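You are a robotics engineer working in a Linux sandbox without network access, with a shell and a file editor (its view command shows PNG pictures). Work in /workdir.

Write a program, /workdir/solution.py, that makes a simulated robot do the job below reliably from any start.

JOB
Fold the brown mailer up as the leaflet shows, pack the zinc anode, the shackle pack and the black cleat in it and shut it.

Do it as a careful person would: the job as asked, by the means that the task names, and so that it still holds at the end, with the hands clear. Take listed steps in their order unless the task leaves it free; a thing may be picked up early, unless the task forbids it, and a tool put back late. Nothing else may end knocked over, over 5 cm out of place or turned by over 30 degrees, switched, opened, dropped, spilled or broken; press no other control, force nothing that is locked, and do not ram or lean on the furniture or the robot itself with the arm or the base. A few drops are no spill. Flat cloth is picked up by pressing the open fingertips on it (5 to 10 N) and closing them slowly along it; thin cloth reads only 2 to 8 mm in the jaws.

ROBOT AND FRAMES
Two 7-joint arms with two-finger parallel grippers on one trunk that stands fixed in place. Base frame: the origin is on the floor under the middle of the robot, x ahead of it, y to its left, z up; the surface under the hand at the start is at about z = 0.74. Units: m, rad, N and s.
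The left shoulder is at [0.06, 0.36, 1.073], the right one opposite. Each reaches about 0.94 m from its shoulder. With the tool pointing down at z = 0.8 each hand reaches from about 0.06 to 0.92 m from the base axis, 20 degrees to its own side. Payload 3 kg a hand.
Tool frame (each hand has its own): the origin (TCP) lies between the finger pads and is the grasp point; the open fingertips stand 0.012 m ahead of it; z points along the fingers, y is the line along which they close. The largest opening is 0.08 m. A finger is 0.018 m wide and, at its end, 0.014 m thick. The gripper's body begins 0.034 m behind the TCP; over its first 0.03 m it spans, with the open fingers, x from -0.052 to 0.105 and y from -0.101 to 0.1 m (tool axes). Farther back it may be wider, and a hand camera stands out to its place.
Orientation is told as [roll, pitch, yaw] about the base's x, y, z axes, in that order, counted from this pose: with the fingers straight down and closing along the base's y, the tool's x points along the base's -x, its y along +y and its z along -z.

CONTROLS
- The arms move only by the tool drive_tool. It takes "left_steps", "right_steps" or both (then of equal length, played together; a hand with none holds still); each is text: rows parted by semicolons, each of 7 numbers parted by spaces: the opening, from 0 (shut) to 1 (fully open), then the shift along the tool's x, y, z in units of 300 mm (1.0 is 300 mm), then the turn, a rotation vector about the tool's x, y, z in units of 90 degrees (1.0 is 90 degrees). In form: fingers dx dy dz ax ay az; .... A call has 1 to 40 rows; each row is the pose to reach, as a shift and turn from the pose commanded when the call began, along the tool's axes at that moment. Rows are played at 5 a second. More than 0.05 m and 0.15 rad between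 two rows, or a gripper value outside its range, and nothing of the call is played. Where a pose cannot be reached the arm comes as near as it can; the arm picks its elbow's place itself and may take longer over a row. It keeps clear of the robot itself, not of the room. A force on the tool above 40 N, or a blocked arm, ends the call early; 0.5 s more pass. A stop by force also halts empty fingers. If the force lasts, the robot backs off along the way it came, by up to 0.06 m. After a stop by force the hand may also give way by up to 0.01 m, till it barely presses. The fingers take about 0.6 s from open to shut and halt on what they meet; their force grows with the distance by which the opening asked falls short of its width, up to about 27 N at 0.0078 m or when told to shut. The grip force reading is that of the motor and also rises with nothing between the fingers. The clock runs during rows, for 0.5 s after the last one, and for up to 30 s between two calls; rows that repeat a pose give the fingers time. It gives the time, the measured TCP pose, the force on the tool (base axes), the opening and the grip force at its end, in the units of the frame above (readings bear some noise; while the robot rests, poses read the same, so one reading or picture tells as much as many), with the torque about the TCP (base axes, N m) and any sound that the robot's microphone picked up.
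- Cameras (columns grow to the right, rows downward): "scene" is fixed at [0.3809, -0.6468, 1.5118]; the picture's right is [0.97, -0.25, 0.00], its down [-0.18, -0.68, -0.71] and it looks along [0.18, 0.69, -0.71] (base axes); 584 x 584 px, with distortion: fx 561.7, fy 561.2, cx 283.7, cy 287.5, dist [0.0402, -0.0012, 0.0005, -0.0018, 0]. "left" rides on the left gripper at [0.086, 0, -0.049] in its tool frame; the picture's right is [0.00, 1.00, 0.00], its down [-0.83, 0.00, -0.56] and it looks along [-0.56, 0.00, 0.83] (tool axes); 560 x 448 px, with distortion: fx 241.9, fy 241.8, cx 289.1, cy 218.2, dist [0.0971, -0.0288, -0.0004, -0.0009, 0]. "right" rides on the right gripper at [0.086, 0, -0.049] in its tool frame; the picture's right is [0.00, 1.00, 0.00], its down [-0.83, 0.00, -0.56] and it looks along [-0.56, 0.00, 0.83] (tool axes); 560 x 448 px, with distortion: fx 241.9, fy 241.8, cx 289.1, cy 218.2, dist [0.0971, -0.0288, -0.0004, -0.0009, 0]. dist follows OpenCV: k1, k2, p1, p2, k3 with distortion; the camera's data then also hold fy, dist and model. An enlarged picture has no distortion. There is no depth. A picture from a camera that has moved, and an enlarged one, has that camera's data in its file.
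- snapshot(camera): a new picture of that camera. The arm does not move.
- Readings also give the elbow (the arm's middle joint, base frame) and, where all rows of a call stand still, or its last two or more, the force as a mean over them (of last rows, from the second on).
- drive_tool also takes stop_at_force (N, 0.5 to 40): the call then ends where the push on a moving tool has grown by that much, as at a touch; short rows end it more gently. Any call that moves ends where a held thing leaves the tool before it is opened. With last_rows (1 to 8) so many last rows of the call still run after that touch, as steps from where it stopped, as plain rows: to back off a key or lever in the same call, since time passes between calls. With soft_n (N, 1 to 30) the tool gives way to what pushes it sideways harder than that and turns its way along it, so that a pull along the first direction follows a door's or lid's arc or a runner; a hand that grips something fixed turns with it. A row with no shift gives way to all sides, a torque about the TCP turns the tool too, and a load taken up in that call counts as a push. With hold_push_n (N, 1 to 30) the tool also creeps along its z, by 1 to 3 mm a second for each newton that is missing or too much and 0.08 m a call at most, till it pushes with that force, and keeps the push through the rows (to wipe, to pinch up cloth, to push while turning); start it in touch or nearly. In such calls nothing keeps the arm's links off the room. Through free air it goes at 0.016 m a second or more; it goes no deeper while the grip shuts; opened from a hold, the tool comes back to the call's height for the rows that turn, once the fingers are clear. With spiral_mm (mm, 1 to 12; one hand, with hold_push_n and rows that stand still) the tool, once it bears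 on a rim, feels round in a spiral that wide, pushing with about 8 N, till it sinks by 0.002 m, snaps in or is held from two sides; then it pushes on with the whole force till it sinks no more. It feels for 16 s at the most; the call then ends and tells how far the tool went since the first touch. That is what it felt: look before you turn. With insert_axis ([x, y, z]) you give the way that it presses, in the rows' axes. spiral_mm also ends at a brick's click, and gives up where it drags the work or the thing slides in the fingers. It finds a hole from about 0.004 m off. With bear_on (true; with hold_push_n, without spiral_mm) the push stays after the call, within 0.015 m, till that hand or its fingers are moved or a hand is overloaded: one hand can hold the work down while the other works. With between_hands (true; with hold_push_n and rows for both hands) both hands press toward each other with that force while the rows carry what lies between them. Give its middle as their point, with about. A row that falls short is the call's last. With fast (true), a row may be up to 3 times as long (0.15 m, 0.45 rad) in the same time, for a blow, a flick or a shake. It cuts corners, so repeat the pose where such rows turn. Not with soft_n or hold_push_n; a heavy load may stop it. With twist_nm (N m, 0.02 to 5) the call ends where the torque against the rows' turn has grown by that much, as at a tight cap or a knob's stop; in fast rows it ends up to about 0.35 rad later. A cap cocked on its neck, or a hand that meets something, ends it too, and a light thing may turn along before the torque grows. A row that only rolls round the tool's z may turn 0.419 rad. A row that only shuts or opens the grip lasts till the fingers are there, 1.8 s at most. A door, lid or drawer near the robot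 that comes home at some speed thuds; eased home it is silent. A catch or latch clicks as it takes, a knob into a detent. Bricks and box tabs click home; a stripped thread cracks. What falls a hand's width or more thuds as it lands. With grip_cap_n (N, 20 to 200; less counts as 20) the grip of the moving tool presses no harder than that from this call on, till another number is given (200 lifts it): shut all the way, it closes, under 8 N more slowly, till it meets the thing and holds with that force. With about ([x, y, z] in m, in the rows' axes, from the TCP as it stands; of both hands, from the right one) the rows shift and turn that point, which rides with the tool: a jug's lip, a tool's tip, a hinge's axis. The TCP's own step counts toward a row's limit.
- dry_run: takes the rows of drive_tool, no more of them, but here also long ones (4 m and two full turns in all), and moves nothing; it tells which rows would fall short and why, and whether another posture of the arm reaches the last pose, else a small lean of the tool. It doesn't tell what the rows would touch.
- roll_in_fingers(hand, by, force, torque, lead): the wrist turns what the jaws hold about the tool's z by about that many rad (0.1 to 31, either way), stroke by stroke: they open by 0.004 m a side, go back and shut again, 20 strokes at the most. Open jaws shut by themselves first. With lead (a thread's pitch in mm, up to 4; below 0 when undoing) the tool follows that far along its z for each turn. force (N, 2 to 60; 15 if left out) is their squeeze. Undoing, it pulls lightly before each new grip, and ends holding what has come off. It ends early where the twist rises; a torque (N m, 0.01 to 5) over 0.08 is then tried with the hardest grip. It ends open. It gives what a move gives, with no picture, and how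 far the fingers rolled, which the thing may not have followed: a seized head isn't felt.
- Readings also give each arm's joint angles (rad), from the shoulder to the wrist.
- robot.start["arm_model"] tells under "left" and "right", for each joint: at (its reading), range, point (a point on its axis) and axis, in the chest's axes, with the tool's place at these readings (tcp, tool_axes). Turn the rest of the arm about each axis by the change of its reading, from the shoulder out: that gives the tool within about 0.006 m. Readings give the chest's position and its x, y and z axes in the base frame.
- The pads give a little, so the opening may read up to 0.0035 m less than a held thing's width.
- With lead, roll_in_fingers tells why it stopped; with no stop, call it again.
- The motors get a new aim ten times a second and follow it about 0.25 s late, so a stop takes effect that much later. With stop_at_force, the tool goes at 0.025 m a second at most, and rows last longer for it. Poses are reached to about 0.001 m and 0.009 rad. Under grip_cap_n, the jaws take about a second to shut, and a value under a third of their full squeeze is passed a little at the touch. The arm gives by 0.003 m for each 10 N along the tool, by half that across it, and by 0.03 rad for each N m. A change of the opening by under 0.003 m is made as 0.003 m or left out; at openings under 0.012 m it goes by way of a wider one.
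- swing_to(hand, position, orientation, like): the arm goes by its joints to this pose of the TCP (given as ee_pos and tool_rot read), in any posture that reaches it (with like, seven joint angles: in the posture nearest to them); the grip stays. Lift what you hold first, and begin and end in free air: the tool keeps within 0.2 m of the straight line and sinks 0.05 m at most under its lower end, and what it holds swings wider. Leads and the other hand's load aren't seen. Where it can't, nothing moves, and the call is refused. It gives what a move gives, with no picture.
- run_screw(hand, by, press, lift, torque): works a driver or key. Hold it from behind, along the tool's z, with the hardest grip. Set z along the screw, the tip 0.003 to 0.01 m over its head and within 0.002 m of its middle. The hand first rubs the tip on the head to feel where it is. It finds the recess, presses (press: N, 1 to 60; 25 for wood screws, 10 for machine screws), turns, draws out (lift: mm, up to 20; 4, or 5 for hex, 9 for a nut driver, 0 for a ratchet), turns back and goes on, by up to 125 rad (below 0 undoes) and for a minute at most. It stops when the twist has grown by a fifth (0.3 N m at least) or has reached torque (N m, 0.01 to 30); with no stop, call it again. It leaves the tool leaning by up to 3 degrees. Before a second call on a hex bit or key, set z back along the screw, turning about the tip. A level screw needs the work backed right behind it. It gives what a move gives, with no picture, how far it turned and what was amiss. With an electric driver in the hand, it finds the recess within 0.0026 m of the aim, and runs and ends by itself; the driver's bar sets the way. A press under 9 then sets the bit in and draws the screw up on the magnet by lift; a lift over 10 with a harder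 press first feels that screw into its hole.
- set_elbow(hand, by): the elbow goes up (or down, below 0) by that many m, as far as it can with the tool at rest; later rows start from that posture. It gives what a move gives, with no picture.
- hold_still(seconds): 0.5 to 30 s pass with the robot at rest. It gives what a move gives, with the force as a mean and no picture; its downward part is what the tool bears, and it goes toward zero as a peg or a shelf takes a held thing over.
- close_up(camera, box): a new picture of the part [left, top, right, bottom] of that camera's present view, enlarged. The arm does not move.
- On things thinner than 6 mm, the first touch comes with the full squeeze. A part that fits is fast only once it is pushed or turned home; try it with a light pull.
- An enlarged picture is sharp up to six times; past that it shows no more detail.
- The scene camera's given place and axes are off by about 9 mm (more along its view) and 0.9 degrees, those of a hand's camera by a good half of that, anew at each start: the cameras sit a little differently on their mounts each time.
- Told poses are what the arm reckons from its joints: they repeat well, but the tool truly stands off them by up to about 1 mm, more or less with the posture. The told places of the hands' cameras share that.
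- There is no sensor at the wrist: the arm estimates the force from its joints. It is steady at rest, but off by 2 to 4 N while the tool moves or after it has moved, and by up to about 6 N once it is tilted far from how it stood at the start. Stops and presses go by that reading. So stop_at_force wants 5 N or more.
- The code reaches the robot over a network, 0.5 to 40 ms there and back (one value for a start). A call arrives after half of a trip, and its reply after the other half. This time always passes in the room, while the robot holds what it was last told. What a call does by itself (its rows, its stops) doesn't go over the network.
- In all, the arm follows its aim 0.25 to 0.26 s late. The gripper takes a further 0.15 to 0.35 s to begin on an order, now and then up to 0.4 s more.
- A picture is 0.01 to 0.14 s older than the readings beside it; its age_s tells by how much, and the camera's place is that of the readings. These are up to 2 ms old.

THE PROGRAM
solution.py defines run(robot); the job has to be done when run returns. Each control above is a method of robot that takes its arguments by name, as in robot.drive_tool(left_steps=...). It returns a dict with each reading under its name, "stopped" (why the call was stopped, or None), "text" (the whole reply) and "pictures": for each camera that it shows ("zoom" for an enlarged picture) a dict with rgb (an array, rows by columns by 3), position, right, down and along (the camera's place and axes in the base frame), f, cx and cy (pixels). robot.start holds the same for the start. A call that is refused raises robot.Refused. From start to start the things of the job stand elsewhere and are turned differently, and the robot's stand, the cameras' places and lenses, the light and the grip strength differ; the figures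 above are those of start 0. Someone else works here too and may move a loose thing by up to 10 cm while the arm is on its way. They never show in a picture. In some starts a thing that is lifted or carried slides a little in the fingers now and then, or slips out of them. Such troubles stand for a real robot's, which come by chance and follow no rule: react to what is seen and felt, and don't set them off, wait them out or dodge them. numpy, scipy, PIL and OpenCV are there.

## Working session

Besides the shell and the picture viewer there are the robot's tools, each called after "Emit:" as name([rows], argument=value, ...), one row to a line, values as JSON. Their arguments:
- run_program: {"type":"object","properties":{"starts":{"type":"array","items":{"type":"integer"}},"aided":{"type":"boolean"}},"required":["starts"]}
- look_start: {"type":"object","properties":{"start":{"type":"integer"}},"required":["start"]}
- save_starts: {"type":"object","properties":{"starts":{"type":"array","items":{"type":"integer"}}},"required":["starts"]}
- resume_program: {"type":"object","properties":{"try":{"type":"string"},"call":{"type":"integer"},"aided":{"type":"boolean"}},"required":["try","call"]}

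Start 0 reads:
time_s: 0.0
left_ee_pos: [0.543, 0.3177, 1.0764]
left_tool_rot: [0.0, -0.002, 0.0]
left_force: [0.0, 0.0, 0.0]
left_moment: [0.0, 0.0, 0.0]
left_finger_gap: 0.08
left_gripper_force: 0.0
left_joint angles: [0.0, -0.19, 0.084, 2.271, 0.017, 1.059, 0.073]
left_elbow: [0.081, 0.3532, 1.399]
right_ee_pos: [0.4949, -0.1745, 1.0645]
right_tool_rot: [0.0, 0.002, 0.0]
right_force: [0.0, 0.0, 0.0]
right_moment: [0.0, 0.0, 0.0]
right_finger_gap: 0.08
right_gripper_force: 0.1
right_joint angles: [0.281, -0.215, 0.119, 2.327, 0.03, 1.03, 0.38]
right_elbow: [0.07, -0.347, 1.3991]
chest position: [0.0001, -0.0001, 1.0731]
chest axes: [[1.0, 0.0004, 0.0], [-0.0004, 1.0, 0.0], [0.0, 0.0, 1.0]]
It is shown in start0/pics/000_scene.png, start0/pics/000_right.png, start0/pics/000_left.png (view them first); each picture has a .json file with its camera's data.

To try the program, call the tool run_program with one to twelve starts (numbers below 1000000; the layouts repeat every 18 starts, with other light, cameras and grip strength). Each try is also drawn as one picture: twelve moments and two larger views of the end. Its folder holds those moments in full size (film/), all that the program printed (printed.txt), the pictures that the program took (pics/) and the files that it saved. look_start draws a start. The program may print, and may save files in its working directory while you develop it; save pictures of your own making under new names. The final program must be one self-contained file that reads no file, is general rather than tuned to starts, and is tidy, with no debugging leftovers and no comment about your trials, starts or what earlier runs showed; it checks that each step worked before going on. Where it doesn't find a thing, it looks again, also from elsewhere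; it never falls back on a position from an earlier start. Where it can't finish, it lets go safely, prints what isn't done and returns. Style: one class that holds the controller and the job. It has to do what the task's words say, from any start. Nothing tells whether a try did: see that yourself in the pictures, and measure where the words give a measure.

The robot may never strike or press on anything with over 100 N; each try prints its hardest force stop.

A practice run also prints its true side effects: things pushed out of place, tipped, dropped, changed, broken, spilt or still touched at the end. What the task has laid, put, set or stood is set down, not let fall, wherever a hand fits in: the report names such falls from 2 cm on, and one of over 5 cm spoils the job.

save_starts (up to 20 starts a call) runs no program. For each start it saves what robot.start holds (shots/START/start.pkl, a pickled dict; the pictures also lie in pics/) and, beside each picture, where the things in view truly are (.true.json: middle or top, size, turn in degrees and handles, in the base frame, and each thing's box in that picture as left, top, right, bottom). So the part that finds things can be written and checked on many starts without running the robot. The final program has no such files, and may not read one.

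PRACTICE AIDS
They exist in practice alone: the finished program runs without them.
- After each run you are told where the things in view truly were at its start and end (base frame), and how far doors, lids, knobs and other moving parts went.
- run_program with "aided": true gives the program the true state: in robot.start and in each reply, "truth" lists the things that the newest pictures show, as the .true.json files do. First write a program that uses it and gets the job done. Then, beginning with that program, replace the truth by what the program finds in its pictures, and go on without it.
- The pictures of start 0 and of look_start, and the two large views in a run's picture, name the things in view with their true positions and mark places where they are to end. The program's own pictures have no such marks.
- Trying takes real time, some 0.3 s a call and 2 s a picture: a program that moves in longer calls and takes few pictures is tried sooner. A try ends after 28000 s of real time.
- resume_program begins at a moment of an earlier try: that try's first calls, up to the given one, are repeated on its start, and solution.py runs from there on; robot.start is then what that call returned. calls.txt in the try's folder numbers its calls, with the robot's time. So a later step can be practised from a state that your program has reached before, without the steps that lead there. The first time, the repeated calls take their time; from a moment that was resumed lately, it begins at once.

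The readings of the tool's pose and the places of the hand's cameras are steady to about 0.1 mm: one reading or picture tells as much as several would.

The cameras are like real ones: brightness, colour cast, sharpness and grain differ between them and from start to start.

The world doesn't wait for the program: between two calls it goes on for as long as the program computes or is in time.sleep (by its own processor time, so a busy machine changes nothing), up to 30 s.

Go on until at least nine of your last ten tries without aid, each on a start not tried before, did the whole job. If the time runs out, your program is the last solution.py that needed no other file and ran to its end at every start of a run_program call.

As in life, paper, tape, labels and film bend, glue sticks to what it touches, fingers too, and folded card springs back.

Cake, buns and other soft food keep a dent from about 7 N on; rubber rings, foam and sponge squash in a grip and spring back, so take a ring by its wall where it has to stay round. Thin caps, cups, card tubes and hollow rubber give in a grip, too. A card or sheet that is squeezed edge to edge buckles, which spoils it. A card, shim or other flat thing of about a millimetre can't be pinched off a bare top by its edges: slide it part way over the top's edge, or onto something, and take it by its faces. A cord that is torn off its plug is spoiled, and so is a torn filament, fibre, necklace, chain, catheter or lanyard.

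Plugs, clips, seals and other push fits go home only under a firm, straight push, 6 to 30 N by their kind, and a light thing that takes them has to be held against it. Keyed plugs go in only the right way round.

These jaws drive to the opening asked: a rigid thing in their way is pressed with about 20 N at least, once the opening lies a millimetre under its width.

```bash
cd /workdir; ls -laR . | head -50; cat start0/pics/*.json; nproc; free -g; python3 --version
```

```text
.:
total 16
drwxr-xr-x  4 agent agent 4096 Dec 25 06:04 .
drwxr-xr-x 22 root  root  4096 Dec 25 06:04 ..
drwxr-xr-x  2 agent agent 4096 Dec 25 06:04 pics
drwxr-xr-x  3 agent agent 4096 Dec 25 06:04 start0

./pics:
total 8
drwxr-xr-x 2 agent agent 4096 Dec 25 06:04 .
drwxr-xr-x 4 agent agent 4096 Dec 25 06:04 ..

./start0:
total 12
drwxr-xr-x 3 agent agent 4096 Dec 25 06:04 .
drwxr-xr-x 4 agent agent 4096 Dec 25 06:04 ..
drwxr-xr-x 2 agent agent 4096 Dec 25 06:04 pics

./start0/pics:
total 1328
drwxr-xr-x 2 agent agent   4096 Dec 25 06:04 .
drwxr-xr-x 3 agent agent   4096 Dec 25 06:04 ..
-rw-r--r-- 1 agent agent    276 Jan  1  1970 000_left.json
-rw-r--r-- 1 agent agent 357649 Jan  1  1970 000_left.png
-rw-r--r-- 1 agent agent    276 Jan  1  1970 000_right.json
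-rw-r--r-- 1 agent agent 397423 Jan  1  1970 000_right.png
-rw-r--r-- 1 agent agent    278 Jan  1  1970 000_scene.json
-rw-r--r-- 1 agent agent 573638 Jan  1  1970 000_scene.png
{"position": [0.4574, 0.3169, 1.1269], "right": [-0.0005, 1.0, 0.0011], "down": [0.8268, -0.0002, 0.5627], "along": [0.5627, 0.0013, -0.8268], "f": 241.9, "cx": 289.1, "cy": 218.2, "fy": 241.8, "dist": [0.0971, -0.0288, -0.0004, -0.0009, 0], "model": "radial", "age_s": 0.121}{"position": [0.4093, -0.1745, 1.1132], "right": [-0.0005, 1.0, -0.0006], "down": [0.828, 0.0008, 0.5607], "along": [0.5607, -0.0002, -0.828], "f": 241.9, "cx": 289.1, "cy": 218.2, "fy": 241.8, "dist": [0.0971, -0.0288, -0.0004, -0.0009, 0], "model": "radial", "age_s": 0.099}{"position": [0.3809, -0.6468, 1.5118], "right": [0.9685, -0.2488, 0.0], "down": [-0.1758, -0.6842, -0.7078], "along": [0.1761, 0.6855, -0.7064], "f": 561.7, "cx": 283.7, "cy": 287.5, "fy": 561.2, "dist": [0.0402, -0.0012, 0.0005, -0.0018, 0], "model": "radial", "age_s": 0.117}2
               total        used        free      shared  buff/cache   available
Mem:               3           0           3           0           0           3
Swap:              0           0           0
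Python 3.13.15
```

View /workdir/start0/pics/000_scene.png

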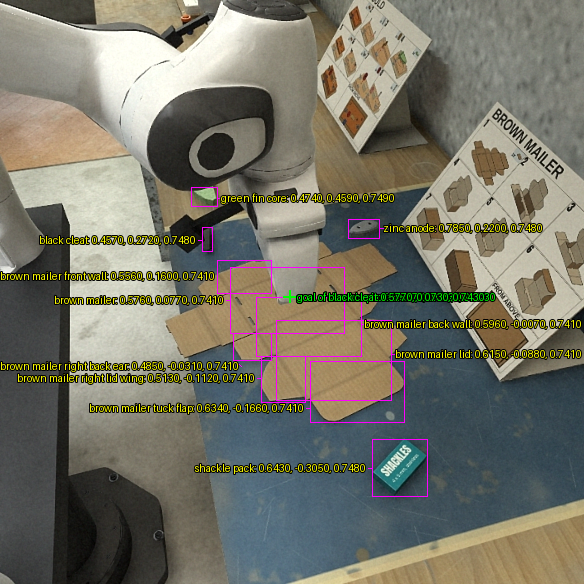

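View /workdir/start0/pics/000_right.png

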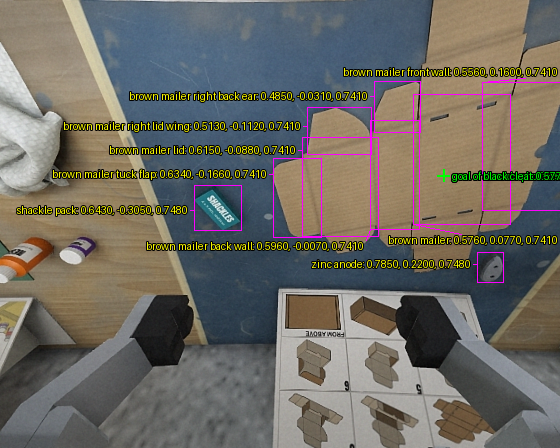

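View /workdir/start0/pics/000_left.png

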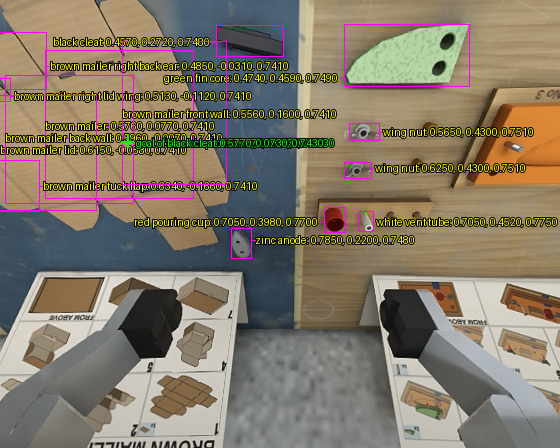

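Emit:
save_starts(starts=[0,1,2,3,4,5,6,7,8,9,10,11,12,13,14,15,16,17])

```text
shots/0: start.pkl, pics/000_scene.true.json, pics/000_right.true.json, pics/000_left.true.json
shots/1: start.pkl, pics/000_scene.true.json, pics/000_right.true.json, pics/000_left.true.json
shots/2: start.pkl, pics/000_scene.true.json, pics/000_right.true.json, pics/000_left.true.json
shots/3: start.pkl, pics/000_scene.true.json, pics/000_right.true.json, pics/000_left.true.json
shots/4: start.pkl, pics/000_scene.true.json, pics/000_right.true.json, pics/000_left.true.json
shots/5: start.pkl, pics/000_scene.true.json, pics/000_right.true.json, pics/000_left.true.json
shots/6: start.pkl, pics/000_scene.true.json, pics/000_right.true.json, pics/000_left.true.json
shots/7: start.pkl, pics/000_scene.true.json, pics/000_right.true.json, pics/000_left.true.json
shots/8: start.pkl, pics/000_scene.true.json, pics/000_right.true.json, pics/000_left.true.json
shots/9: start.pkl, pics/000_scene.true.json, pics/000_right.true.json, pics/000_left.true.json
shots/10: start.pkl, pics/000_scene.true.json, pics/000_right.true.json, pics/000_left.true.json
shots/11: start.pkl, pics/000_scene.true.json, pics/000_right.true.json, pics/000_left.true.json
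shots/12: start.pkl, pics/000_scene.true.json, pics/000_right.true.json, pics/000_left.true.json
shots/13: start.pkl, pics/000_scene.true.json, pics/000_right.true.json, pics/000_left.true.json
shots/14: start.pkl, pics/000_scene.true.json, pics/000_right.true.json, pics/000_left.true.json
shots/15: start.pkl, pics/000_scene.true.json, pics/000_right.true.json, pics/000_left.true.json
shots/16: start.pkl, pics/000_scene.true.json, pics/000_right.true.json, pics/000_left.true.json
shots/17: start.pkl, pics/000_scene.true.json, pics/000_right.true.json, pics/000_left.true.json
```

Emit:
look_start(start=1)

```text
time_s: 0.0
left_ee_pos: [0.5368, 0.3191, 1.0303]
left_tool_rot: [0.0, 0.0, 0.0]
left_force: [0.0, 0.0, 0.0]
left_moment: [0.0, 0.0, 0.0]
left_finger_gap: 0.08
left_gripper_force: 0.0
left_joint angles: [0.0, -0.159, 0.084, 2.361, 0.016, 0.937, 0.073]
left_elbow: [0.091, 0.353, 1.3981]
right_ee_pos: [0.5781, -0.2184, 0.9888]
right_tool_rot: [0.0, 0.0, 0.0]
right_force: [0.0, 0.0, 0.0]
right_moment: [0.0, 0.0, 0.0]
right_finger_gap: 0.08
right_gripper_force: 0.1
right_joint angles: [0.171, 0.068, 0.096, 2.21, -0.009, 0.864, 0.272]
right_elbow: [0.161, -0.335, 1.3831]
chest position: [-0.0001, -0.0001, 1.073]
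chest axes: [[1.0, 0.0, 0.0], [0.0, 1.0, 0.0], [0.0, 0.0, 1.0]]
pictures: runs/002_start1/pics/000_scene.png, runs/002_start1/pics/000_right.png, runs/002_start1/pics/000_left.png
```

```bash
cd /workdir; ls shots/0 shots/0/pics; cat shots/0/pics/000_scene.true.json; echo; cat shots/0/pics/000_right.true.json; echo; python3 -c "
import pickle
d=pickle.load(open('shots/0/start.pkl','rb'))
for k,v in d.items():
    if k=='pictures':
        for c,p in v.items(): print(c,{a:(b if a!='rgb' else b.shape) for a,b in p.items()})
    else: print(k,':',v)
"; pip list 2>/dev/null
```

```text
shots/0:
pics
start.pkl

shots/0/pics:
000_left.json
000_left.png
000_left.true.json
000_right.json
000_right.png
000_right.true.json
000_scene.json
000_scene.png
000_scene.true.json
{"time_s": 0.0, "things": [{"name": "brown mailer", "centre": [0.576, 0.077, 0.741], "size": [0.186, 0.108, 0.003], "yaw": -167.0, "tilt": 0, "foot_top_z": [0.74, 0.743], "box": [230, 267, 344, 333]}, {"name": "zinc anode", "centre": [0.785, 0.22, 0.748], "size": [0.072, 0.034, 0.016], "yaw": -169.0, "tilt": 0, "foot_top_z": [0.74, 0.756], "box": [348, 219, 379, 238]}, {"name": "brown mailer inside", "top": [0.577, 0.073, 0.743], "size": [0.142, 0.081], "yaw": -167.0}, {"name": "shackle pack", "centre": [0.643, -0.305, 0.748], "size": [0.075, 0.04, 0.016], "yaw": 30.0, "tilt": 0, "foot_top_z": [0.74, 0.756], "box": [372, 439, 427, 496]}, {"name": "black cleat", "centre": [0.457, 0.272, 0.748], "size": [0.08, 0.022, 0.017], "yaw": -100.0, "tilt": 0, "foot_top_z": [0.74, 0.757], "box": [202, 227, 212, 251]}, {"name": "brown mailer right lid wing", "centre": [0.513, -0.112, 0.741], "handles": [[0.493, -0.128, 0.741]], "moves": "turns", "axis": [-0.23, 0.97, 0.0], "pivot": [0.535, -0.105, 0.741], "now": 0.0, "shut_open":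 [90.0, 0.0], "box": [261, 356, 305, 402]}, {"name": "wing nut", "centre": [0.565, 0.43, 0.751], "size": [0.042, 0.023, 0.022], "yaw": -90.0, "tilt": 0, "foot_top_z": [0.74, 0.762]}, {"name": "brown mailer tuck flap", "centre": [0.634, -0.166, 0.741], "handles": [[0.638, -0.186, 0.741]], "moves": "turns", "axis": [-0.97, -0.23, 0.0], "pivot": [0.627, -0.139, 0.741], "now": -0.0, "shut_open": [90.0, 0.0], "box": [310, 361, 404, 422]}, {"name": "brown mailer right back ear", "centre": [0.485, -0.031, 0.741], "handles": [[0.466, -0.032, 0.741]], "moves": "turns", "axis": [-0.23, 0.97, 0.0], "pivot": [0.508, -0.028, 0.741], "now": 0.0, "shut_open": [90.0, 0.0], "box": [233, 333, 271, 360]}, {"name": "brown mailer lid", "centre": [0.615, -0.088, 0.741], "moves": "turns", "axis": [-0.97, -0.23, 0.0], "pivot": [0.603, -0.037, 0.741], "now": -0.0, "shut_open": [90.0, 0.0], "box": [276, 320, 391, 400]}, {"name": "wing nut", "centre": [0.625, 0.43, 0.751], "size": [0.042, 0.023, 0.022], "yaw": -75.0, "tilt": 0, "foot_top_z": [0.74, 0.762]}, {"name": "red pouring cup", "centre": [0.705, 0.398, 0.77], "size": [0.032, 0.03, 0.04], "yaw": -90.0, "tilt": 0, "foot_top_z": [0.75, 0.79]}, {"name": "green fin core", "centre": [0.474, 0.459, 0.749], "size": [0.132, 0.058, 0.017], "yaw": -90.0, "tilt": 0, "foot_top_z": [0.74, 0.757], "box": [191, 187, 217, 206]}, {"name": "white vent tube", "centre": [0.705, 0.452, 0.775], "size": [0.013, 0.012, 0.05], "yaw": -90.0, "tilt": 0, "foot_top_z": [0.75, 0.8]}, {"name": "brown mailer front wall", "centre": [0.556, 0.16, 0.741], "moves": "turns", "axis": [0.97, 0.23, 0.0], "pivot": [0.564, 0.129, 0.741], "now": 0.0, "shut_open": [90.0, 0.0], "box": [217, 260, 271, 293]}, {"name": "brown mailer back wall", "centre": [0.596, -0.007, 0.741], "moves": "turns",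 "axis": [-0.97, -0.23, 0.0], "pivot": [0.588, 0.024, 0.741], "now": -0.0, "shut_open": [90.0, 0.0], "box": [256, 297, 361, 356]}]}
{"time_s": 0.0, "things": [{"name": "brown mailer", "centre": [0.576, 0.077, 0.741], "size": [0.186, 0.108, 0.003], "yaw": -167.0, "tilt": 0, "foot_top_z": [0.74, 0.743], "box": [413, 94, 510, 224]}, {"name": "zinc anode", "centre": [0.785, 0.22, 0.748], "size": [0.072, 0.034, 0.016], "yaw": -169.0, "tilt": 0, "foot_top_z": [0.74, 0.756], "box": [477, 252, 503, 282]}, {"name": "brown mailer inside", "top": [0.577, 0.073, 0.743], "size": [0.142, 0.081], "yaw": -167.0}, {"name": "shackle pack", "centre": [0.643, -0.305, 0.748], "size": [0.075, 0.04, 0.016], "yaw": 30.0, "tilt": 0, "foot_top_z": [0.74, 0.756], "box": [194, 185, 241, 230]}, {"name": "black cleat", "centre": [0.457, 0.272, 0.748], "size": [0.08, 0.022, 0.017], "yaw": -100.0, "tilt": 0, "foot_top_z": [0.74, 0.757]}, {"name": "brown mailer right lid wing", "centre": [0.513, -0.112, 0.741], "handles": [[0.493, -0.128, 0.741]], "moves": "turns", "axis": [-0.23, 0.97, 0.0], "pivot": [0.535, -0.105, 0.741], "now": 0.0, "shut_open": [90.0, 0.0], "box": [307, 107, 371, 154]}, {"name": "wing nut", "centre": [0.565, 0.43, 0.751], "size": [0.042, 0.023, 0.022], "yaw": -90.0, "tilt": 0, "foot_top_z": [0.74, 0.762]}, {"name": "brown mailer tuck flap", "centre": [0.634, -0.166, 0.741], "handles": [[0.638, -0.186, 0.741]], "moves": "turns", "axis": [-0.97, -0.23, 0.0], "pivot": [0.627, -0.139, 0.741], "now": -0.0, "shut_open": [90.0, 0.0], "box": [273, 158, 321, 237]}, {"name": "brown mailer right back ear", "centre": [0.485, -0.031, 0.741], "handles": [[0.466, -0.032, 0.741]], "moves": "turns", "axis": [-0.23, 0.97, 0.0], "pivot": [0.508, -0.028, 0.741], "now": 0.0, "shut_open": [90.0, 0.0], "box":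 [374, 81, 420, 132]}, {"name": "brown mailer lid", "centre": [0.615, -0.088, 0.741], "moves": "turns", "axis": [-0.97, -0.23, 0.0], "pivot": [0.603, -0.037, 0.741], "now": -0.0, "shut_open": [90.0, 0.0], "box": [302, 137, 378, 236]}, {"name": "wing nut", "centre": [0.625, 0.43, 0.751], "size": [0.042, 0.023, 0.022], "yaw": -75.0, "tilt": 0, "foot_top_z": [0.74, 0.762]}, {"name": "red pouring cup", "centre": [0.705, 0.398, 0.77], "size": [0.032, 0.03, 0.04], "yaw": -90.0, "tilt": 0, "foot_top_z": [0.75, 0.79]}, {"name": "green fin core", "centre": [0.474, 0.459, 0.749], "size": [0.132, 0.058, 0.017], "yaw": -90.0, "tilt": 0, "foot_top_z": [0.74, 0.757]}, {"name": "white vent tube", "centre": [0.705, 0.452, 0.775], "size": [0.013, 0.012, 0.05], "yaw": -90.0, "tilt": 0, "foot_top_z": [0.75, 0.8]}, {"name": "brown mailer front wall", "centre": [0.556, 0.16, 0.741], "moves": "turns", "axis": [0.97, 0.23, 0.0], "pivot": [0.564, 0.129, 0.741], "now": 0.0, "shut_open": [90.0, 0.0], "box": [482, 82, 568, 210]}, {"name": "brown mailer back wall", "centre": [0.596, -0.007, 0.741], "moves": "turns", "axis": [-0.97, -0.23, 0.0], "pivot": [0.588, 0.024, 0.741], "now": -0.0, "shut_open": [90.0, 0.0], "box": [370, 120, 419, 229]}]}
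stopped : None
text : time_s: 0.0
left_ee_pos: [0.543, 0.3177, 1.0764]
left_tool_rot: [0.0, -0.002, 0.0]
left_force: [0.0, 0.0, 0.0]
left_moment: [0.0, 0.0, 0.0]
left_finger_gap: 0.08
left_gripper_force: 0.0
left_joint angles: [0.0, -0.19, 0.084, 2.271, 0.017, 1.059, 0.073]
left_elbow: [0.081, 0.3532, 1.399]
right_ee_pos: [0.4949, -0.1745, 1.0645]
right_tool_rot: [0.0, 0.002, 0.0]
right_force: [0.0, 0.0, 0.0]
right_moment: [0.0, 0.0, 0.0]
right_finger_gap: 0.08
right_gripper_force: 0.1
right_joint angles: [0.281, -0.215, 0.119, 2.327, 0.03, 1.03, 0.38]
right_elbow: [0.07, -0.347, 1.3991]
chest position: [0.0001, -0.0001, 1.0731]
chest axes: [[1.0, 0.0004, 0.0], [-0.0004, 1.0, 0.0], [0.0, 0.0, 1.0]]
time_s : 0.0
left_ee_pos : [0.543, 0.3177, 1.0764]
left_tool_rot : [0.0, -0.002, 0.0]
left_force : [0.0, 0.0, 0.0]
left_moment : [0.0, 0.0, 0.0]
left_finger_gap : 0.08
left_gripper_force : 0.0
left_joint angles : [0.0, -0.19, 0.084, 2.271, 0.017, 1.059, 0.073]
left_elbow : [0.081, 0.3532, 1.399]
right_ee_pos : [0.4949, -0.1745, 1.0645]
right_tool_rot : [0.0, 0.002, 0.0]
right_force : [0.0, 0.0, 0.0]
right_moment : [0.0, 0.0, 0.0]
right_finger_gap : 0.08
right_gripper_force : 0.1
right_joint angles : [0.281, -0.215, 0.119, 2.327, 0.03, 1.03, 0.38]
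right_elbow : [0.07, -0.347, 1.3991]
chest position : [0.0001, -0.0001, 1.0731]
chest axes : [[1.0, 0.0004, 0.0], [-0.0004, 1.0, 0.0], [0.0, 0.0, 1.0]]
scene {'position': array([ 0.3809, -0.6468,  1.5118]), 'right': array([ 0.9685, -0.2488,  0.    ]), 'down': array([-0.1758, -0.6842, -0.7078]), 'along': array([ 0.1761,  0.6855, -0.7064]), 'f': 561.7, 'cx': 283.7, 'cy': 287.5, 'fy': 561.2, 'dist': array([ 0.0402, -0.0012,  0.0005, -0.0018,  0.    ]), 'model': 'radial', 'age_s': 0.117, 'rgb': (584, 584, 3)}
right {'position': array([ 0.4093, -0.1745,  1.1132]), 'right': array([-5.e-04,  1.e+00, -6.e-04]), 'down': array([8.280e-01, 8.000e-04, 5.607e-01]), 'along': array([ 5.607e-01, -2.000e-04, -8.280e-01]), 'f': 241.9, 'cx': 289.1, 'cy': 218.2, 'fy': 241.8, 'dist': array([ 0.0971, -0.0288, -0.0004, -0.0009,  0.    ]), 'model': 'radial', 'age_s': 0.099, 'rgb': (448, 560, 3)}
left {'position': array([0.4574, 0.3169, 1.1269]), 'right': array([-5.0e-04,  1.0e+00,  1.1e-03]), 'down': array([ 8.268e-01, -2.000e-04,  5.627e-01]), 'along': array([ 0.5627,  0.0013, -0.8268]), 'f': 241.9, 'cx': 289.1, 'cy': 218.2, 'fy': 241.8, 'dist': array([ 0.0971, -0.0288, -0.0004, -0.0009,  0.    ]), 'model': 'radial', 'age_s': 0.121, 'rgb': (448, 560, 3)}
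arm_model : {'left': {'at': [0.00035, -0.19042, 0.08378, 2.27085, 0.01728, 1.05959, 0.074], 'range': [[-2.86234, 2.86234], [-1.72788, 1.72788], [-2.86234, 2.86234], [0.10472, 3.03687], [-2.86234, 2.86234], [-0.57596, 3.12414], [-3.64774, 2.07694]], 'point': [[0.06, 0.36, 0.0], [0.06, 0.36, 0.0], [0.0002, 0.36, 0.3103], [0.0809, 0.3531, 0.3259], [0.4551, 0.324, 0.2103], [0.4551, 0.324, 0.2103], [0.543, 0.3175, 0.1034]], 'axis': [[0.0, 0.0, -1.0], [0.0004, 1.0, 0.0], [0.1893, -0.0001, -0.9819], [0.0825, 0.9965, 0.0158], [-0.8703, 0.0643, 0.4883], [0.0741, 0.9973, 0.0008], [-0.001, -0.0007, 1.0]], 'slides': [False, False, False, False, False, False, False], 'tcp': [0.5431, 0.3176, 0.0034], 'tool_axes': [[-1.0, 0.0001, -0.001], [0.0001, 1.0, 0.0007], [0.001, 0.0007, -1.0]]}, 'right': {'at': [0.2803, -0.21502, 0.11798, 2.32722, 0.02915, 1.02974, 0.38066], 'range': [[-2.86234, 2.86234], [-1.72788, 1.72788], [-2.86234, 2.86234], [0.10472, 3.03687], [-2.86234, 2.86234], [-0.57596, 3.12414], [-3.64774, 2.07694]], 'point': [[0.06, -0.36, 0.0], [0.06, -0.36, 0.0], [-0.0048, -0.3787, 0.3087], [0.0694, -0.3472, 0.3262], [0.4134, -0.207, 0.1985], [0.4134, -0.207, 0.1985], [0.495, -0.1745, 0.0914]], 'axis': [[0.0, 0.0, 1.0], [-0.2766, 0.961, 0.0], [-0.2051, -0.059, 0.977], [-0.3852, 0.9225, -0.0251], [0.7951, 0.3179, -0.5164], [-0.3714, 0.9285, -0.0002], [-0.0014, -0.0008, -1.0]], 'slides': [False, False, False, False, False, False, False], 'tcp': [0.4948, -0.1745, -0.0086], 'tool_axes': [[-1.0, 0.0002, 0.0014], [0.0002, 1.0, -0.0008], [-0.0014, -0.0008, -1.0]]}}
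```

View /workdir/runs/002_start1/pics/000_scene.png

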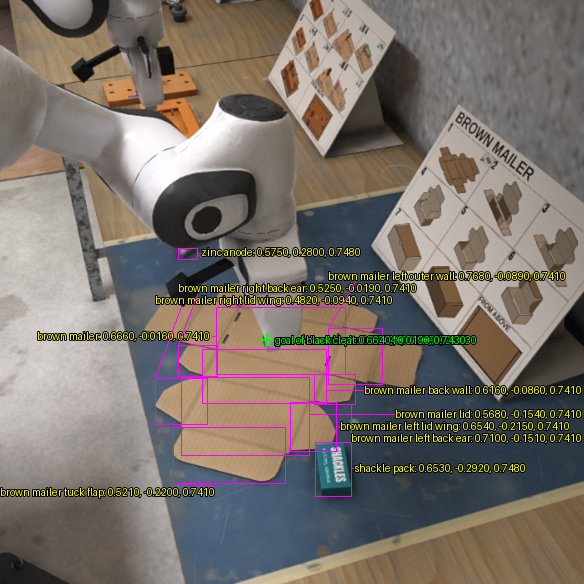

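```bash
cd /workdir; mkdir -p tools view; cat > tools/mont.py <<'E'
import pickle, numpy as np, json
from PIL import Image, ImageDraw
ims=[]
for s in range(18):
    d=pickle.load(open(f'shots/{s}/start.pkl','rb'))
    im=Image.fromarray(d['pictures']['scene']['rgb'].astype(np.uint8)).resize((400,400))
    ImageDraw.Draw(im).text((5,5),str(s),fill=(255,0,0))
    ims.append(im)
    th={}
    for c in ['scene','left','right']:
        for t in json.load(open(f'shots/{s}/pics/000_{c}.true.json'))['things']:
            th[t['name']]=t
    print(s, d['pictures']['scene']['position'], d['left_ee_pos'], d['right_ee_pos'], d['chest position'])
    for n in th:
        t=th[n]
        if 'size' in t and ('mailer' in n or n in ('zinc anode','shackle pack','black cleat')):
            print('    ',n,t.get('centre',t.get('top')),t['size'],t['yaw'])
    print('     others:',[n for n in th if not ('mailer' in n or n in ('zinc anode','shackle pack','black cleat'))])
for k in range(2):
    M=Image.new('RGB',(1200,1200))
    for i in range(9):
        M.paste(ims[k*9+i],((i%3)*400,(i//3)*400))
    M.save(f'view/mont{k}.png')
E
python3 tools/mont.py
```

```text
0 [ 0.3809 -0.6468  1.5118] [0.543, 0.3177, 1.0764] [0.4949, -0.1745, 1.0645] [0.0001, -0.0001, 1.0731]
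     brown mailer [0.576, 0.077, 0.741] [0.186, 0.108, 0.003] -167.0
     zinc anode [0.785, 0.22, 0.748] [0.072, 0.034, 0.016] -169.0
     brown mailer inside [0.577, 0.073, 0.743] [0.142, 0.081] -167.0
     shackle pack [0.643, -0.305, 0.748] [0.075, 0.04, 0.016] 30.0
     black cleat [0.457, 0.272, 0.748] [0.08, 0.022, 0.017] -100.0
     others: ['wing nut', 'red pouring cup', 'green fin core', 'white vent tube']
1 [ 0.3938 -0.935   1.6384] [0.5368, 0.3191, 1.0303] [0.5781, -0.2184, 0.9888] [-0.0001, -0.0001, 1.073]
     brown mailer [0.666, -0.016, 0.741] [0.186, 0.108, 0.003] 145.0
     zinc anode [0.575, 0.28, 0.748] [0.072, 0.034, 0.016] -118.0
     brown mailer inside [0.664, -0.019, 0.743] [0.142, 0.081] 145.0
     shackle pack [0.653, -0.292, 0.748] [0.075, 0.04, 0.016] -103.0
     black cleat [0.752, 0.227, 0.748] [0.08, 0.022, 0.017] -107.0
     others: ['wing nut', 'green fin core']
2 [ 0.4559 -0.0233  1.7583] [0.4932, 0.2643, 1.076] [0.6639, -0.1859, 1.0086] [0.0001, 0.0001, 1.0731]
     brown mailer [0.521, 0.029, 0.741] [0.186, 0.108, 0.003] -100.0
     zinc anode [0.655, 0.373, 0.748] [0.072, 0.034, 0.016] -168.0
     brown mailer inside [0.525, 0.028, 0.743] [0.142, 0.081] -100.0
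     shackle pack [0.542, -0.297, 0.748] [0.075, 0.04, 0.016] 14.0
     black cleat [0.456, 0.307, 0.748] [0.08, 0.022, 0.017] 122.0
     others: []
3 [ 0.1234 -0.6574  1.3178] [0.575, 0.2484, 1.005] [0.6031, -0.2037, 1.0665] [0.0001, 0.0002, 1.073]
     brown mailer [0.503, -0.053, 0.741] [0.186, 0.108, 0.003] -16.0
     zinc anode [0.36, 0.155, 0.748] [0.072, 0.034, 0.016] -118.0
     brown mailer inside [0.504, -0.049, 0.743] [0.142, 0.081] -16.0
     shackle pack [0.372, -0.266, 0.748] [0.075, 0.04, 0.016] -45.0
     black cleat [0.446, 0.288, 0.748] [0.08, 0.022, 0.017] 16.0
     others: ['red pouring cup', 'white vent tube', 'wing nut', 'drilled block']
4 [ 0.1247 -0.9884  1.5423] [0.5988, 0.2329, 0.9944] [0.4956, -0.1784, 0.9985] [0.0, -0.0, 1.073]
     brown mailer [0.549, -0.066, 0.741] [0.186, 0.108, 0.003] -50.0
     zinc anode [0.525, 0.265, 0.748] [0.072, 0.034, 0.016] -14.0
     brown mailer inside [0.552, -0.063, 0.743] [0.142, 0.081] -50.0
     shackle pack [0.518, -0.314, 0.748] [0.075, 0.04, 0.016] -106.0
     black cleat [0.48, 0.361, 0.748] [0.08, 0.022, 0.017] -79.0
     others: ['red pouring cup']
5 [0.2293 0.643  1.3865] [0.5938, 0.339, 1.0636] [0.5271, -0.1454, 1.0633] [0.0002, 0.0, 1.0731]
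     brown mailer [0.52, -0.03, 0.741] [0.186, 0.108, 0.003] 15.0
     zinc anode [0.709, 0.176, 0.748] [0.072, 0.034, 0.016] -131.0
     brown mailer inside [0.519, -0.026, 0.743] [0.142, 0.081] 15.0
     shackle pack [0.663, -0.258, 0.748] [0.075, 0.04, 0.016] 72.0
     black cleat [0.568, 0.274, 0.748] [0.08, 0.022, 0.017] 134.0
     others: ['red pouring cup', 'white vent tube', 'wing nut', 'drilled block']
6 [ 0.3157 -1.0297  1.5823] [0.5139, 0.3099, 0.9935] [0.5084, -0.2024, 1.0269] [0.0001, -0.0001, 1.0732]
     brown mailer [0.501, -0.024, 0.741] [0.186, 0.108, 0.003] -154.0
     zinc anode [0.551, 0.381, 0.748] [0.072, 0.034, 0.016] -148.0
     brown mailer inside [0.503, -0.027, 0.743] [0.142, 0.081] -154.0
     shackle pack [0.552, -0.381, 0.748] [0.075, 0.04, 0.016] 128.0
     black cleat [0.717, 0.338, 0.748] [0.08, 0.022, 0.017] -39.0
     others: ['red pouring cup', 'wing nut']
7 [0.4618 0.8791 1.3805] [0.3818, 0.3441, 0.9961] [0.5191, -0.0966, 1.0022] [-0.0001, -0.0, 1.073]
     brown mailer [0.474, 0.091, 0.741] [0.186, 0.108, 0.003] -88.0
     zinc anode [0.644, 0.358, 0.748] [0.072, 0.034, 0.016] 114.0
     brown mailer inside [0.478, 0.091, 0.743] [0.142, 0.081] -88.0
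     shackle pack [0.714, -0.195, 0.748] [0.075, 0.04, 0.016] 116.0
     black cleat [0.738, 0.454, 0.748] [0.08, 0.022, 0.017] 46.0
     others: []
8 [ 0.2091 -0.6204  1.4674] [0.5598, 0.2019, 1.0071] [0.6143, -0.2134, 1.0377] [0.0001, -0.0001, 1.0729]
     brown mailer [0.606, -0.002, 0.741] [0.186, 0.108, 0.003] 106.0
     zinc anode [0.632, 0.295, 0.748] [0.072, 0.034, 0.016] -30.0
     brown mailer inside [0.602, -0.004, 0.743] [0.142, 0.081] 106.0
     shackle pack [0.416, -0.361, 0.748] [0.075, 0.04, 0.016] 68.0
     black cleat [0.418, 0.168, 0.748] [0.08, 0.022, 0.017] -109.0
     others: ['red pouring cup']
9 [ 0.2944 -0.4335  1.5023] [0.4523, 0.4793, 1.0383] [0.4853, 0.0025, 1.0818] [0.0, 0.0, 1.0729]
     brown mailer [0.566, 0.165, 0.741] [0.186, 0.108, 0.003] 172.0
     zinc anode [0.475, 0.434, 0.748] [0.072, 0.034, 0.016] 17.0
     brown mailer inside [0.565, 0.161, 0.743] [0.142, 0.081] 172.0
     shackle pack [0.411, -0.134, 0.748] [0.075, 0.04, 0.016] 6.0
     black cleat [0.565, 0.358, 0.748] [0.08, 0.022, 0.017] -46.0
     others: ['wing nut', 'green fin core', 'brass bush', 'white vent tube', 'red pouring cup']
10 [ 0.1698 -0.9507  1.6487] [0.5802, 0.3446, 1.0106] [0.5019, -0.213, 1.0164] [0.0001, -0.0001, 1.0729]
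     brown mailer [0.59, -0.002, 0.741] [0.186, 0.108, 0.003] -90.0
     zinc anode [0.448, 0.302, 0.748] [0.072, 0.034, 0.016] -159.0
     brown mailer inside [0.594, -0.002, 0.743] [0.142, 0.081] -90.0
     shackle pack [0.516, -0.316, 0.748] [0.075, 0.04, 0.016] 101.0
     black cleat [0.468, 0.173, 0.748] [0.08, 0.022, 0.017] -102.0
     others: ['red pouring cup', 'wing nut', 'white vent tube', 'green fin core']
11 [ 0.3669 -0.9708  1.5849] [0.5544, 0.243, 1.0153] [0.5763, -0.2645, 1.0005] [0.0, 0.0001, 1.0729]
     brown mailer [0.493, 0.004, 0.741] [0.186, 0.108, 0.003] -118.0
     zinc anode [0.596, 0.254, 0.748] [0.072, 0.034, 0.016] -46.0
     brown mailer inside [0.497, 0.002, 0.743] [0.142, 0.081] -118.0
     shackle pack [0.499, -0.3, 0.748] [0.075, 0.04, 0.016] -27.0
     black cleat [0.695, 0.254, 0.748] [0.08, 0.022, 0.017] 136.0
     others: []
12 [ 0.18   -0.9535  1.5381] [0.5352, 0.2907, 1.0372] [0.5994, -0.1847, 1.0387] [-0.0001, -0.0002, 1.073]
     brown mailer [0.611, 0.033, 0.741] [0.186, 0.108, 0.003] -125.0
     zinc anode [0.504, 0.241, 0.748] [0.072, 0.034, 0.016] -25.0
     brown mailer inside [0.615, 0.031, 0.743] [0.142, 0.081] -125.0
     shackle pack [0.6, -0.266, 0.748] [0.075, 0.04, 0.016] -81.0
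     black cleat [0.607, 0.264, 0.748] [0.08, 0.022, 0.017] -175.0
     others: ['wing nut']
13 [0.2571 0.4807 2.0713] [0.5278, 0.3405, 1.0272] [0.6417, -0.1851, 0.9875] [0.0001, 0.0, 1.0729]
     brown mailer [0.55, 0.04, 0.741] [0.186, 0.108, 0.003] 125.0
     zinc anode [0.464, 0.41, 0.748] [0.072, 0.034, 0.016] -45.0
     brown mailer inside [0.546, 0.037, 0.743] [0.142, 0.081] 125.0
     shackle pack [0.706, -0.241, 0.748] [0.075, 0.04, 0.016] -40.0
     black cleat [0.655, 0.396, 0.748] [0.08, 0.022, 0.017] -111.0
     others: ['wing nut']
14 [0.4488 0.5907 1.5674] [0.4228, 0.3175, 0.9933] [0.5674, -0.1363, 1.0141] [-0.0001, 0.0, 1.0729]
     brown mailer [0.685, 0.112, 0.741] [0.186, 0.108, 0.003] -164.0
     zinc anode [0.766, 0.275, 0.748] [0.072, 0.034, 0.016] -10.0
     brown mailer inside [0.686, 0.108, 0.743] [0.142, 0.081] -164.0
     shackle pack [0.531, -0.236, 0.748] [0.075, 0.04, 0.016] 173.0
     black cleat [0.733, 0.417, 0.748] [0.08, 0.022, 0.017] -148.0
     others: ['green fin core']
15 [ 0.5146 -0.6996  1.3816] [0.5814, 0.2863, 1.0371] [0.5086, -0.132, 1.0124] [0.0, 0.0, 1.073]
     brown mailer [0.52, 0.006, 0.741] [0.186, 0.108, 0.003] -91.0
     zinc anode [0.544, 0.326, 0.748] [0.072, 0.034, 0.016] 111.0
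     brown mailer inside [0.524, 0.006, 0.743] [0.142, 0.081] -91.0
     shackle pack [0.606, -0.294, 0.748] [0.075, 0.04, 0.016] -60.0
     black cleat [0.814, 0.291, 0.748] [0.08, 0.022, 0.017] -176.0
     others: ['red pouring cup']
16 [ 0.2534 -0.945   1.5889] [0.636, 0.2134, 1.0076] [0.6284, -0.2175, 1.0743] [0.0001, 0.0, 1.0732]
     brown mailer [0.592, -0.08, 0.741] [0.186, 0.108, 0.003] 120.0
     zinc anode [0.696, 0.234, 0.748] [0.072, 0.034, 0.016] -20.0
     brown mailer inside [0.589, -0.082, 0.743] [0.142, 0.081] 120.0
     shackle pack [0.526, -0.354, 0.748] [0.075, 0.04, 0.016] -173.0
     black cleat [0.597, 0.279, 0.748] [0.08, 0.022, 0.017] 119.0
     others: ['red pouring cup', 'wing nut']
17 [ 0.1838 -0.9834  1.4743] [0.4973, 0.2747, 1.051] [0.5444, -0.2158, 0.9749] [-0.0, -0.0002, 1.0732]
     brown mailer [0.481, -0.01, 0.741] [0.186, 0.108, 0.003] 155.0
     zinc anode [0.549, 0.231, 0.748] [0.072, 0.034, 0.016] 95.0
     brown mailer inside [0.479, -0.013, 0.743] [0.142, 0.081] 155.0
     shackle pack [0.579, -0.315, 0.748] [0.075, 0.04, 0.016] -164.0
     black cleat [0.744, 0.142, 0.748] [0.08, 0.022, 0.017] 168.0
     others: ['wing nut']
```

View /workdir/view/mont0.png

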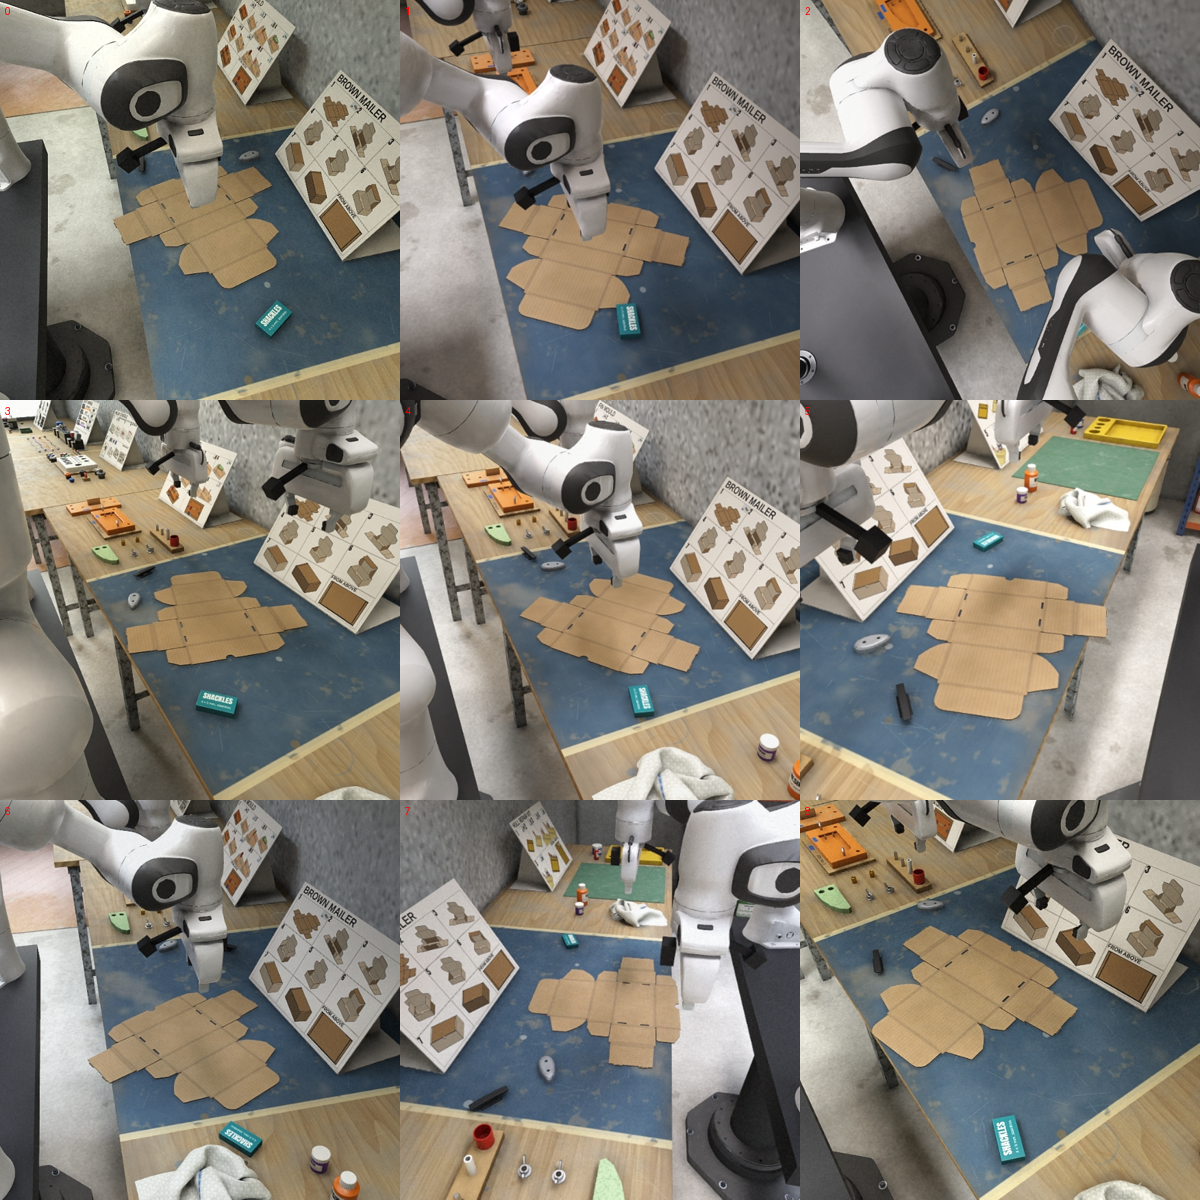

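View /workdir/view/mont1.png

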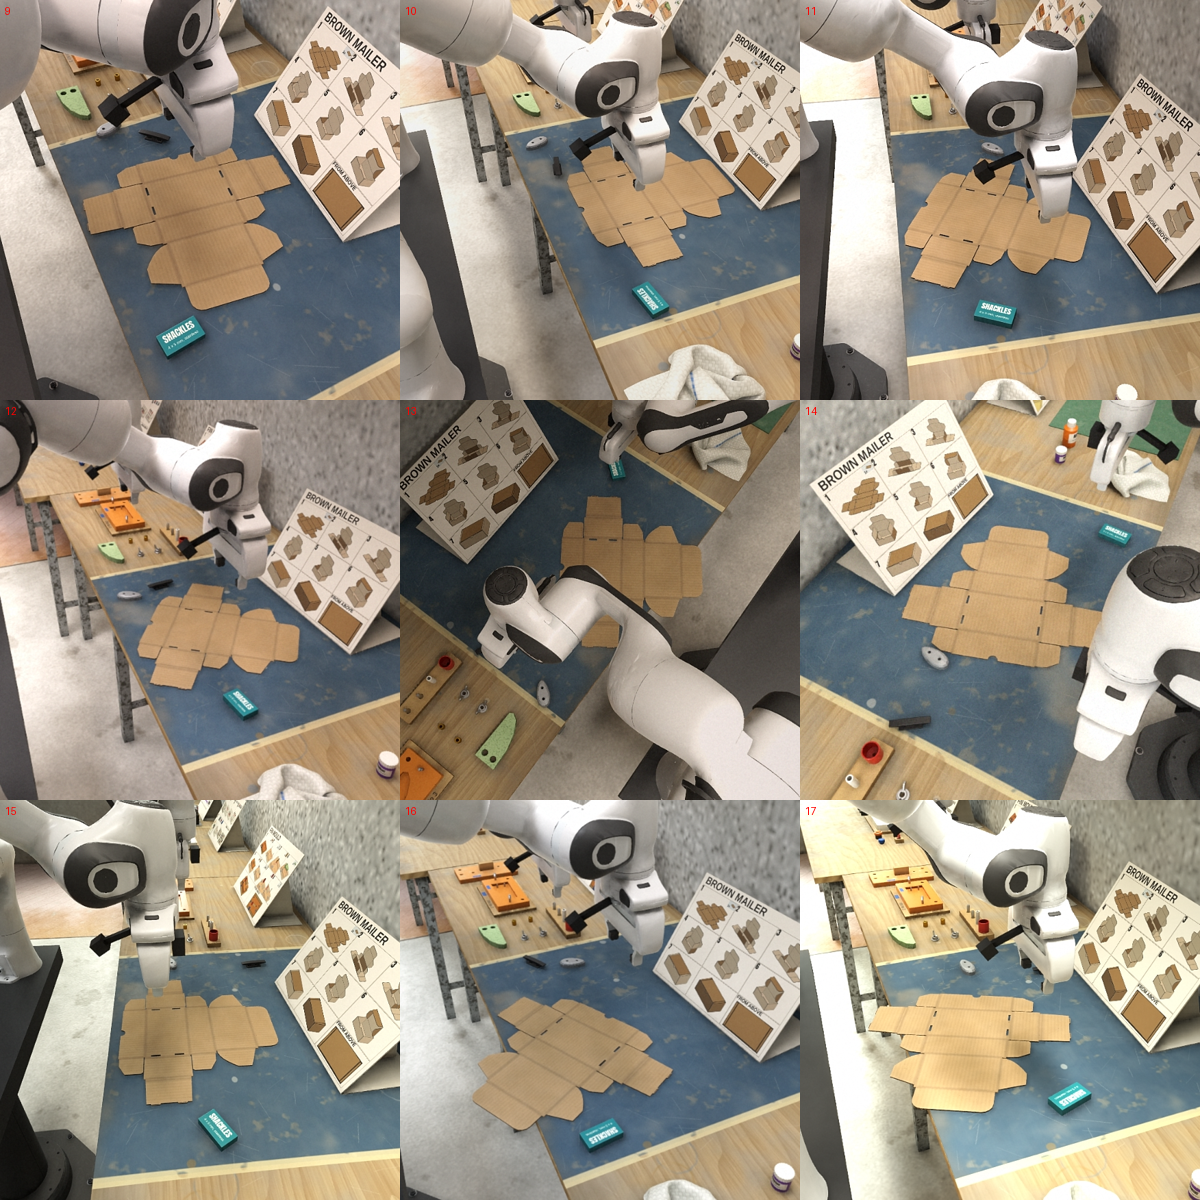

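```bash
cd /workdir; cat > tools/base.py <<'E'
import numpy as np, cv2
from scipy.spatial.transform import Rotation as Rot, Slerp
R0 = np.diag([-1.0, 1.0, -1.0])
def rpy2R(r): return Rot.from_euler('xyz', r).as_matrix() @ R0
def R2rpy(R): return Rot.from_matrix(R @ R0).as_euler('xyz')
class Dev:
    def __init__(s, robot):
        s.r = robot; s.last = robot.start
        s.cmd = {h: s.meas(h) for h in ('left', 'right')}
        s.grip = {h: min(1, s.last[h + '_finger_gap'] / 0.08) for h in ('left', 'right')}
    def meas(s, h):
        return np.array(s.last[h + '_ee_pos'], float), rpy2R(s.last[h + '_tool_rot'])
    def goto(s, h, p, R=None, g=None, step=0.045, **kw):
        p0, Ra = s.cmd[h]; R = Ra if R is None else R; p = np.array(p, float)
        g = s.grip[h] if g is None else g
        rv = Rot.from_matrix(Ra.T @ R).as_rotvec()
        n = int(max(1, np.ceil(np.linalg.norm(p - p0) / step), np.ceil(np.linalg.norm(rv) / 0.14)))
        rows = []
        for i in range(1, n + 1):
            d = Ra.T @ (p - p0) * i / n / 0.3; a = rv * i / n / (np.pi / 2)
            rows.append(' '.join('%.5f' % v for v in [g, *d, *a]))
        s.last = s.r.drive_tool(**{h + '_steps': ';'.join(rows)}, **kw)
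        s.grip[h] = g
        s.cmd[h] = (p, R) if not s.last['stopped'] else s.meas(h)
        return s.last
E
cat tools/base.py > solution.py; cat >> solution.py <<'E'
def run(robot):
    d = Dev(robot)
    r = d.goto('left', [0.45, 0.45, 1.08])
    print(r['text']); print(r.keys(), r['pictures'].keys())
    r = d.goto('right', [0.66, 0.08, 1.0], rpy2R([0, -0.5, 0]))
    print(r['text'])
    r = robot.snapshot(camera='right')
    print(r['text'])
    for b in ([130,60,290,220],[270,60,430,220],[130,190,290,350],[270,190,430,350]):
        r = robot.close_up(camera='right', box=b)
    print(r['text'], {k:(v if k!='rgb' else v.shape) for k,v in r['pictures']['zoom'].items()})
    r = d.goto('right', [0.45, -0.40, 1.08], rpy2R([0, 0, 0]))
    robot.snapshot(camera='scene')
    for b in ([420,100,584,260],[400,200,584,380]):
        r = robot.close_up(camera='scene', box=b)
E
```

```text
(no output)
```

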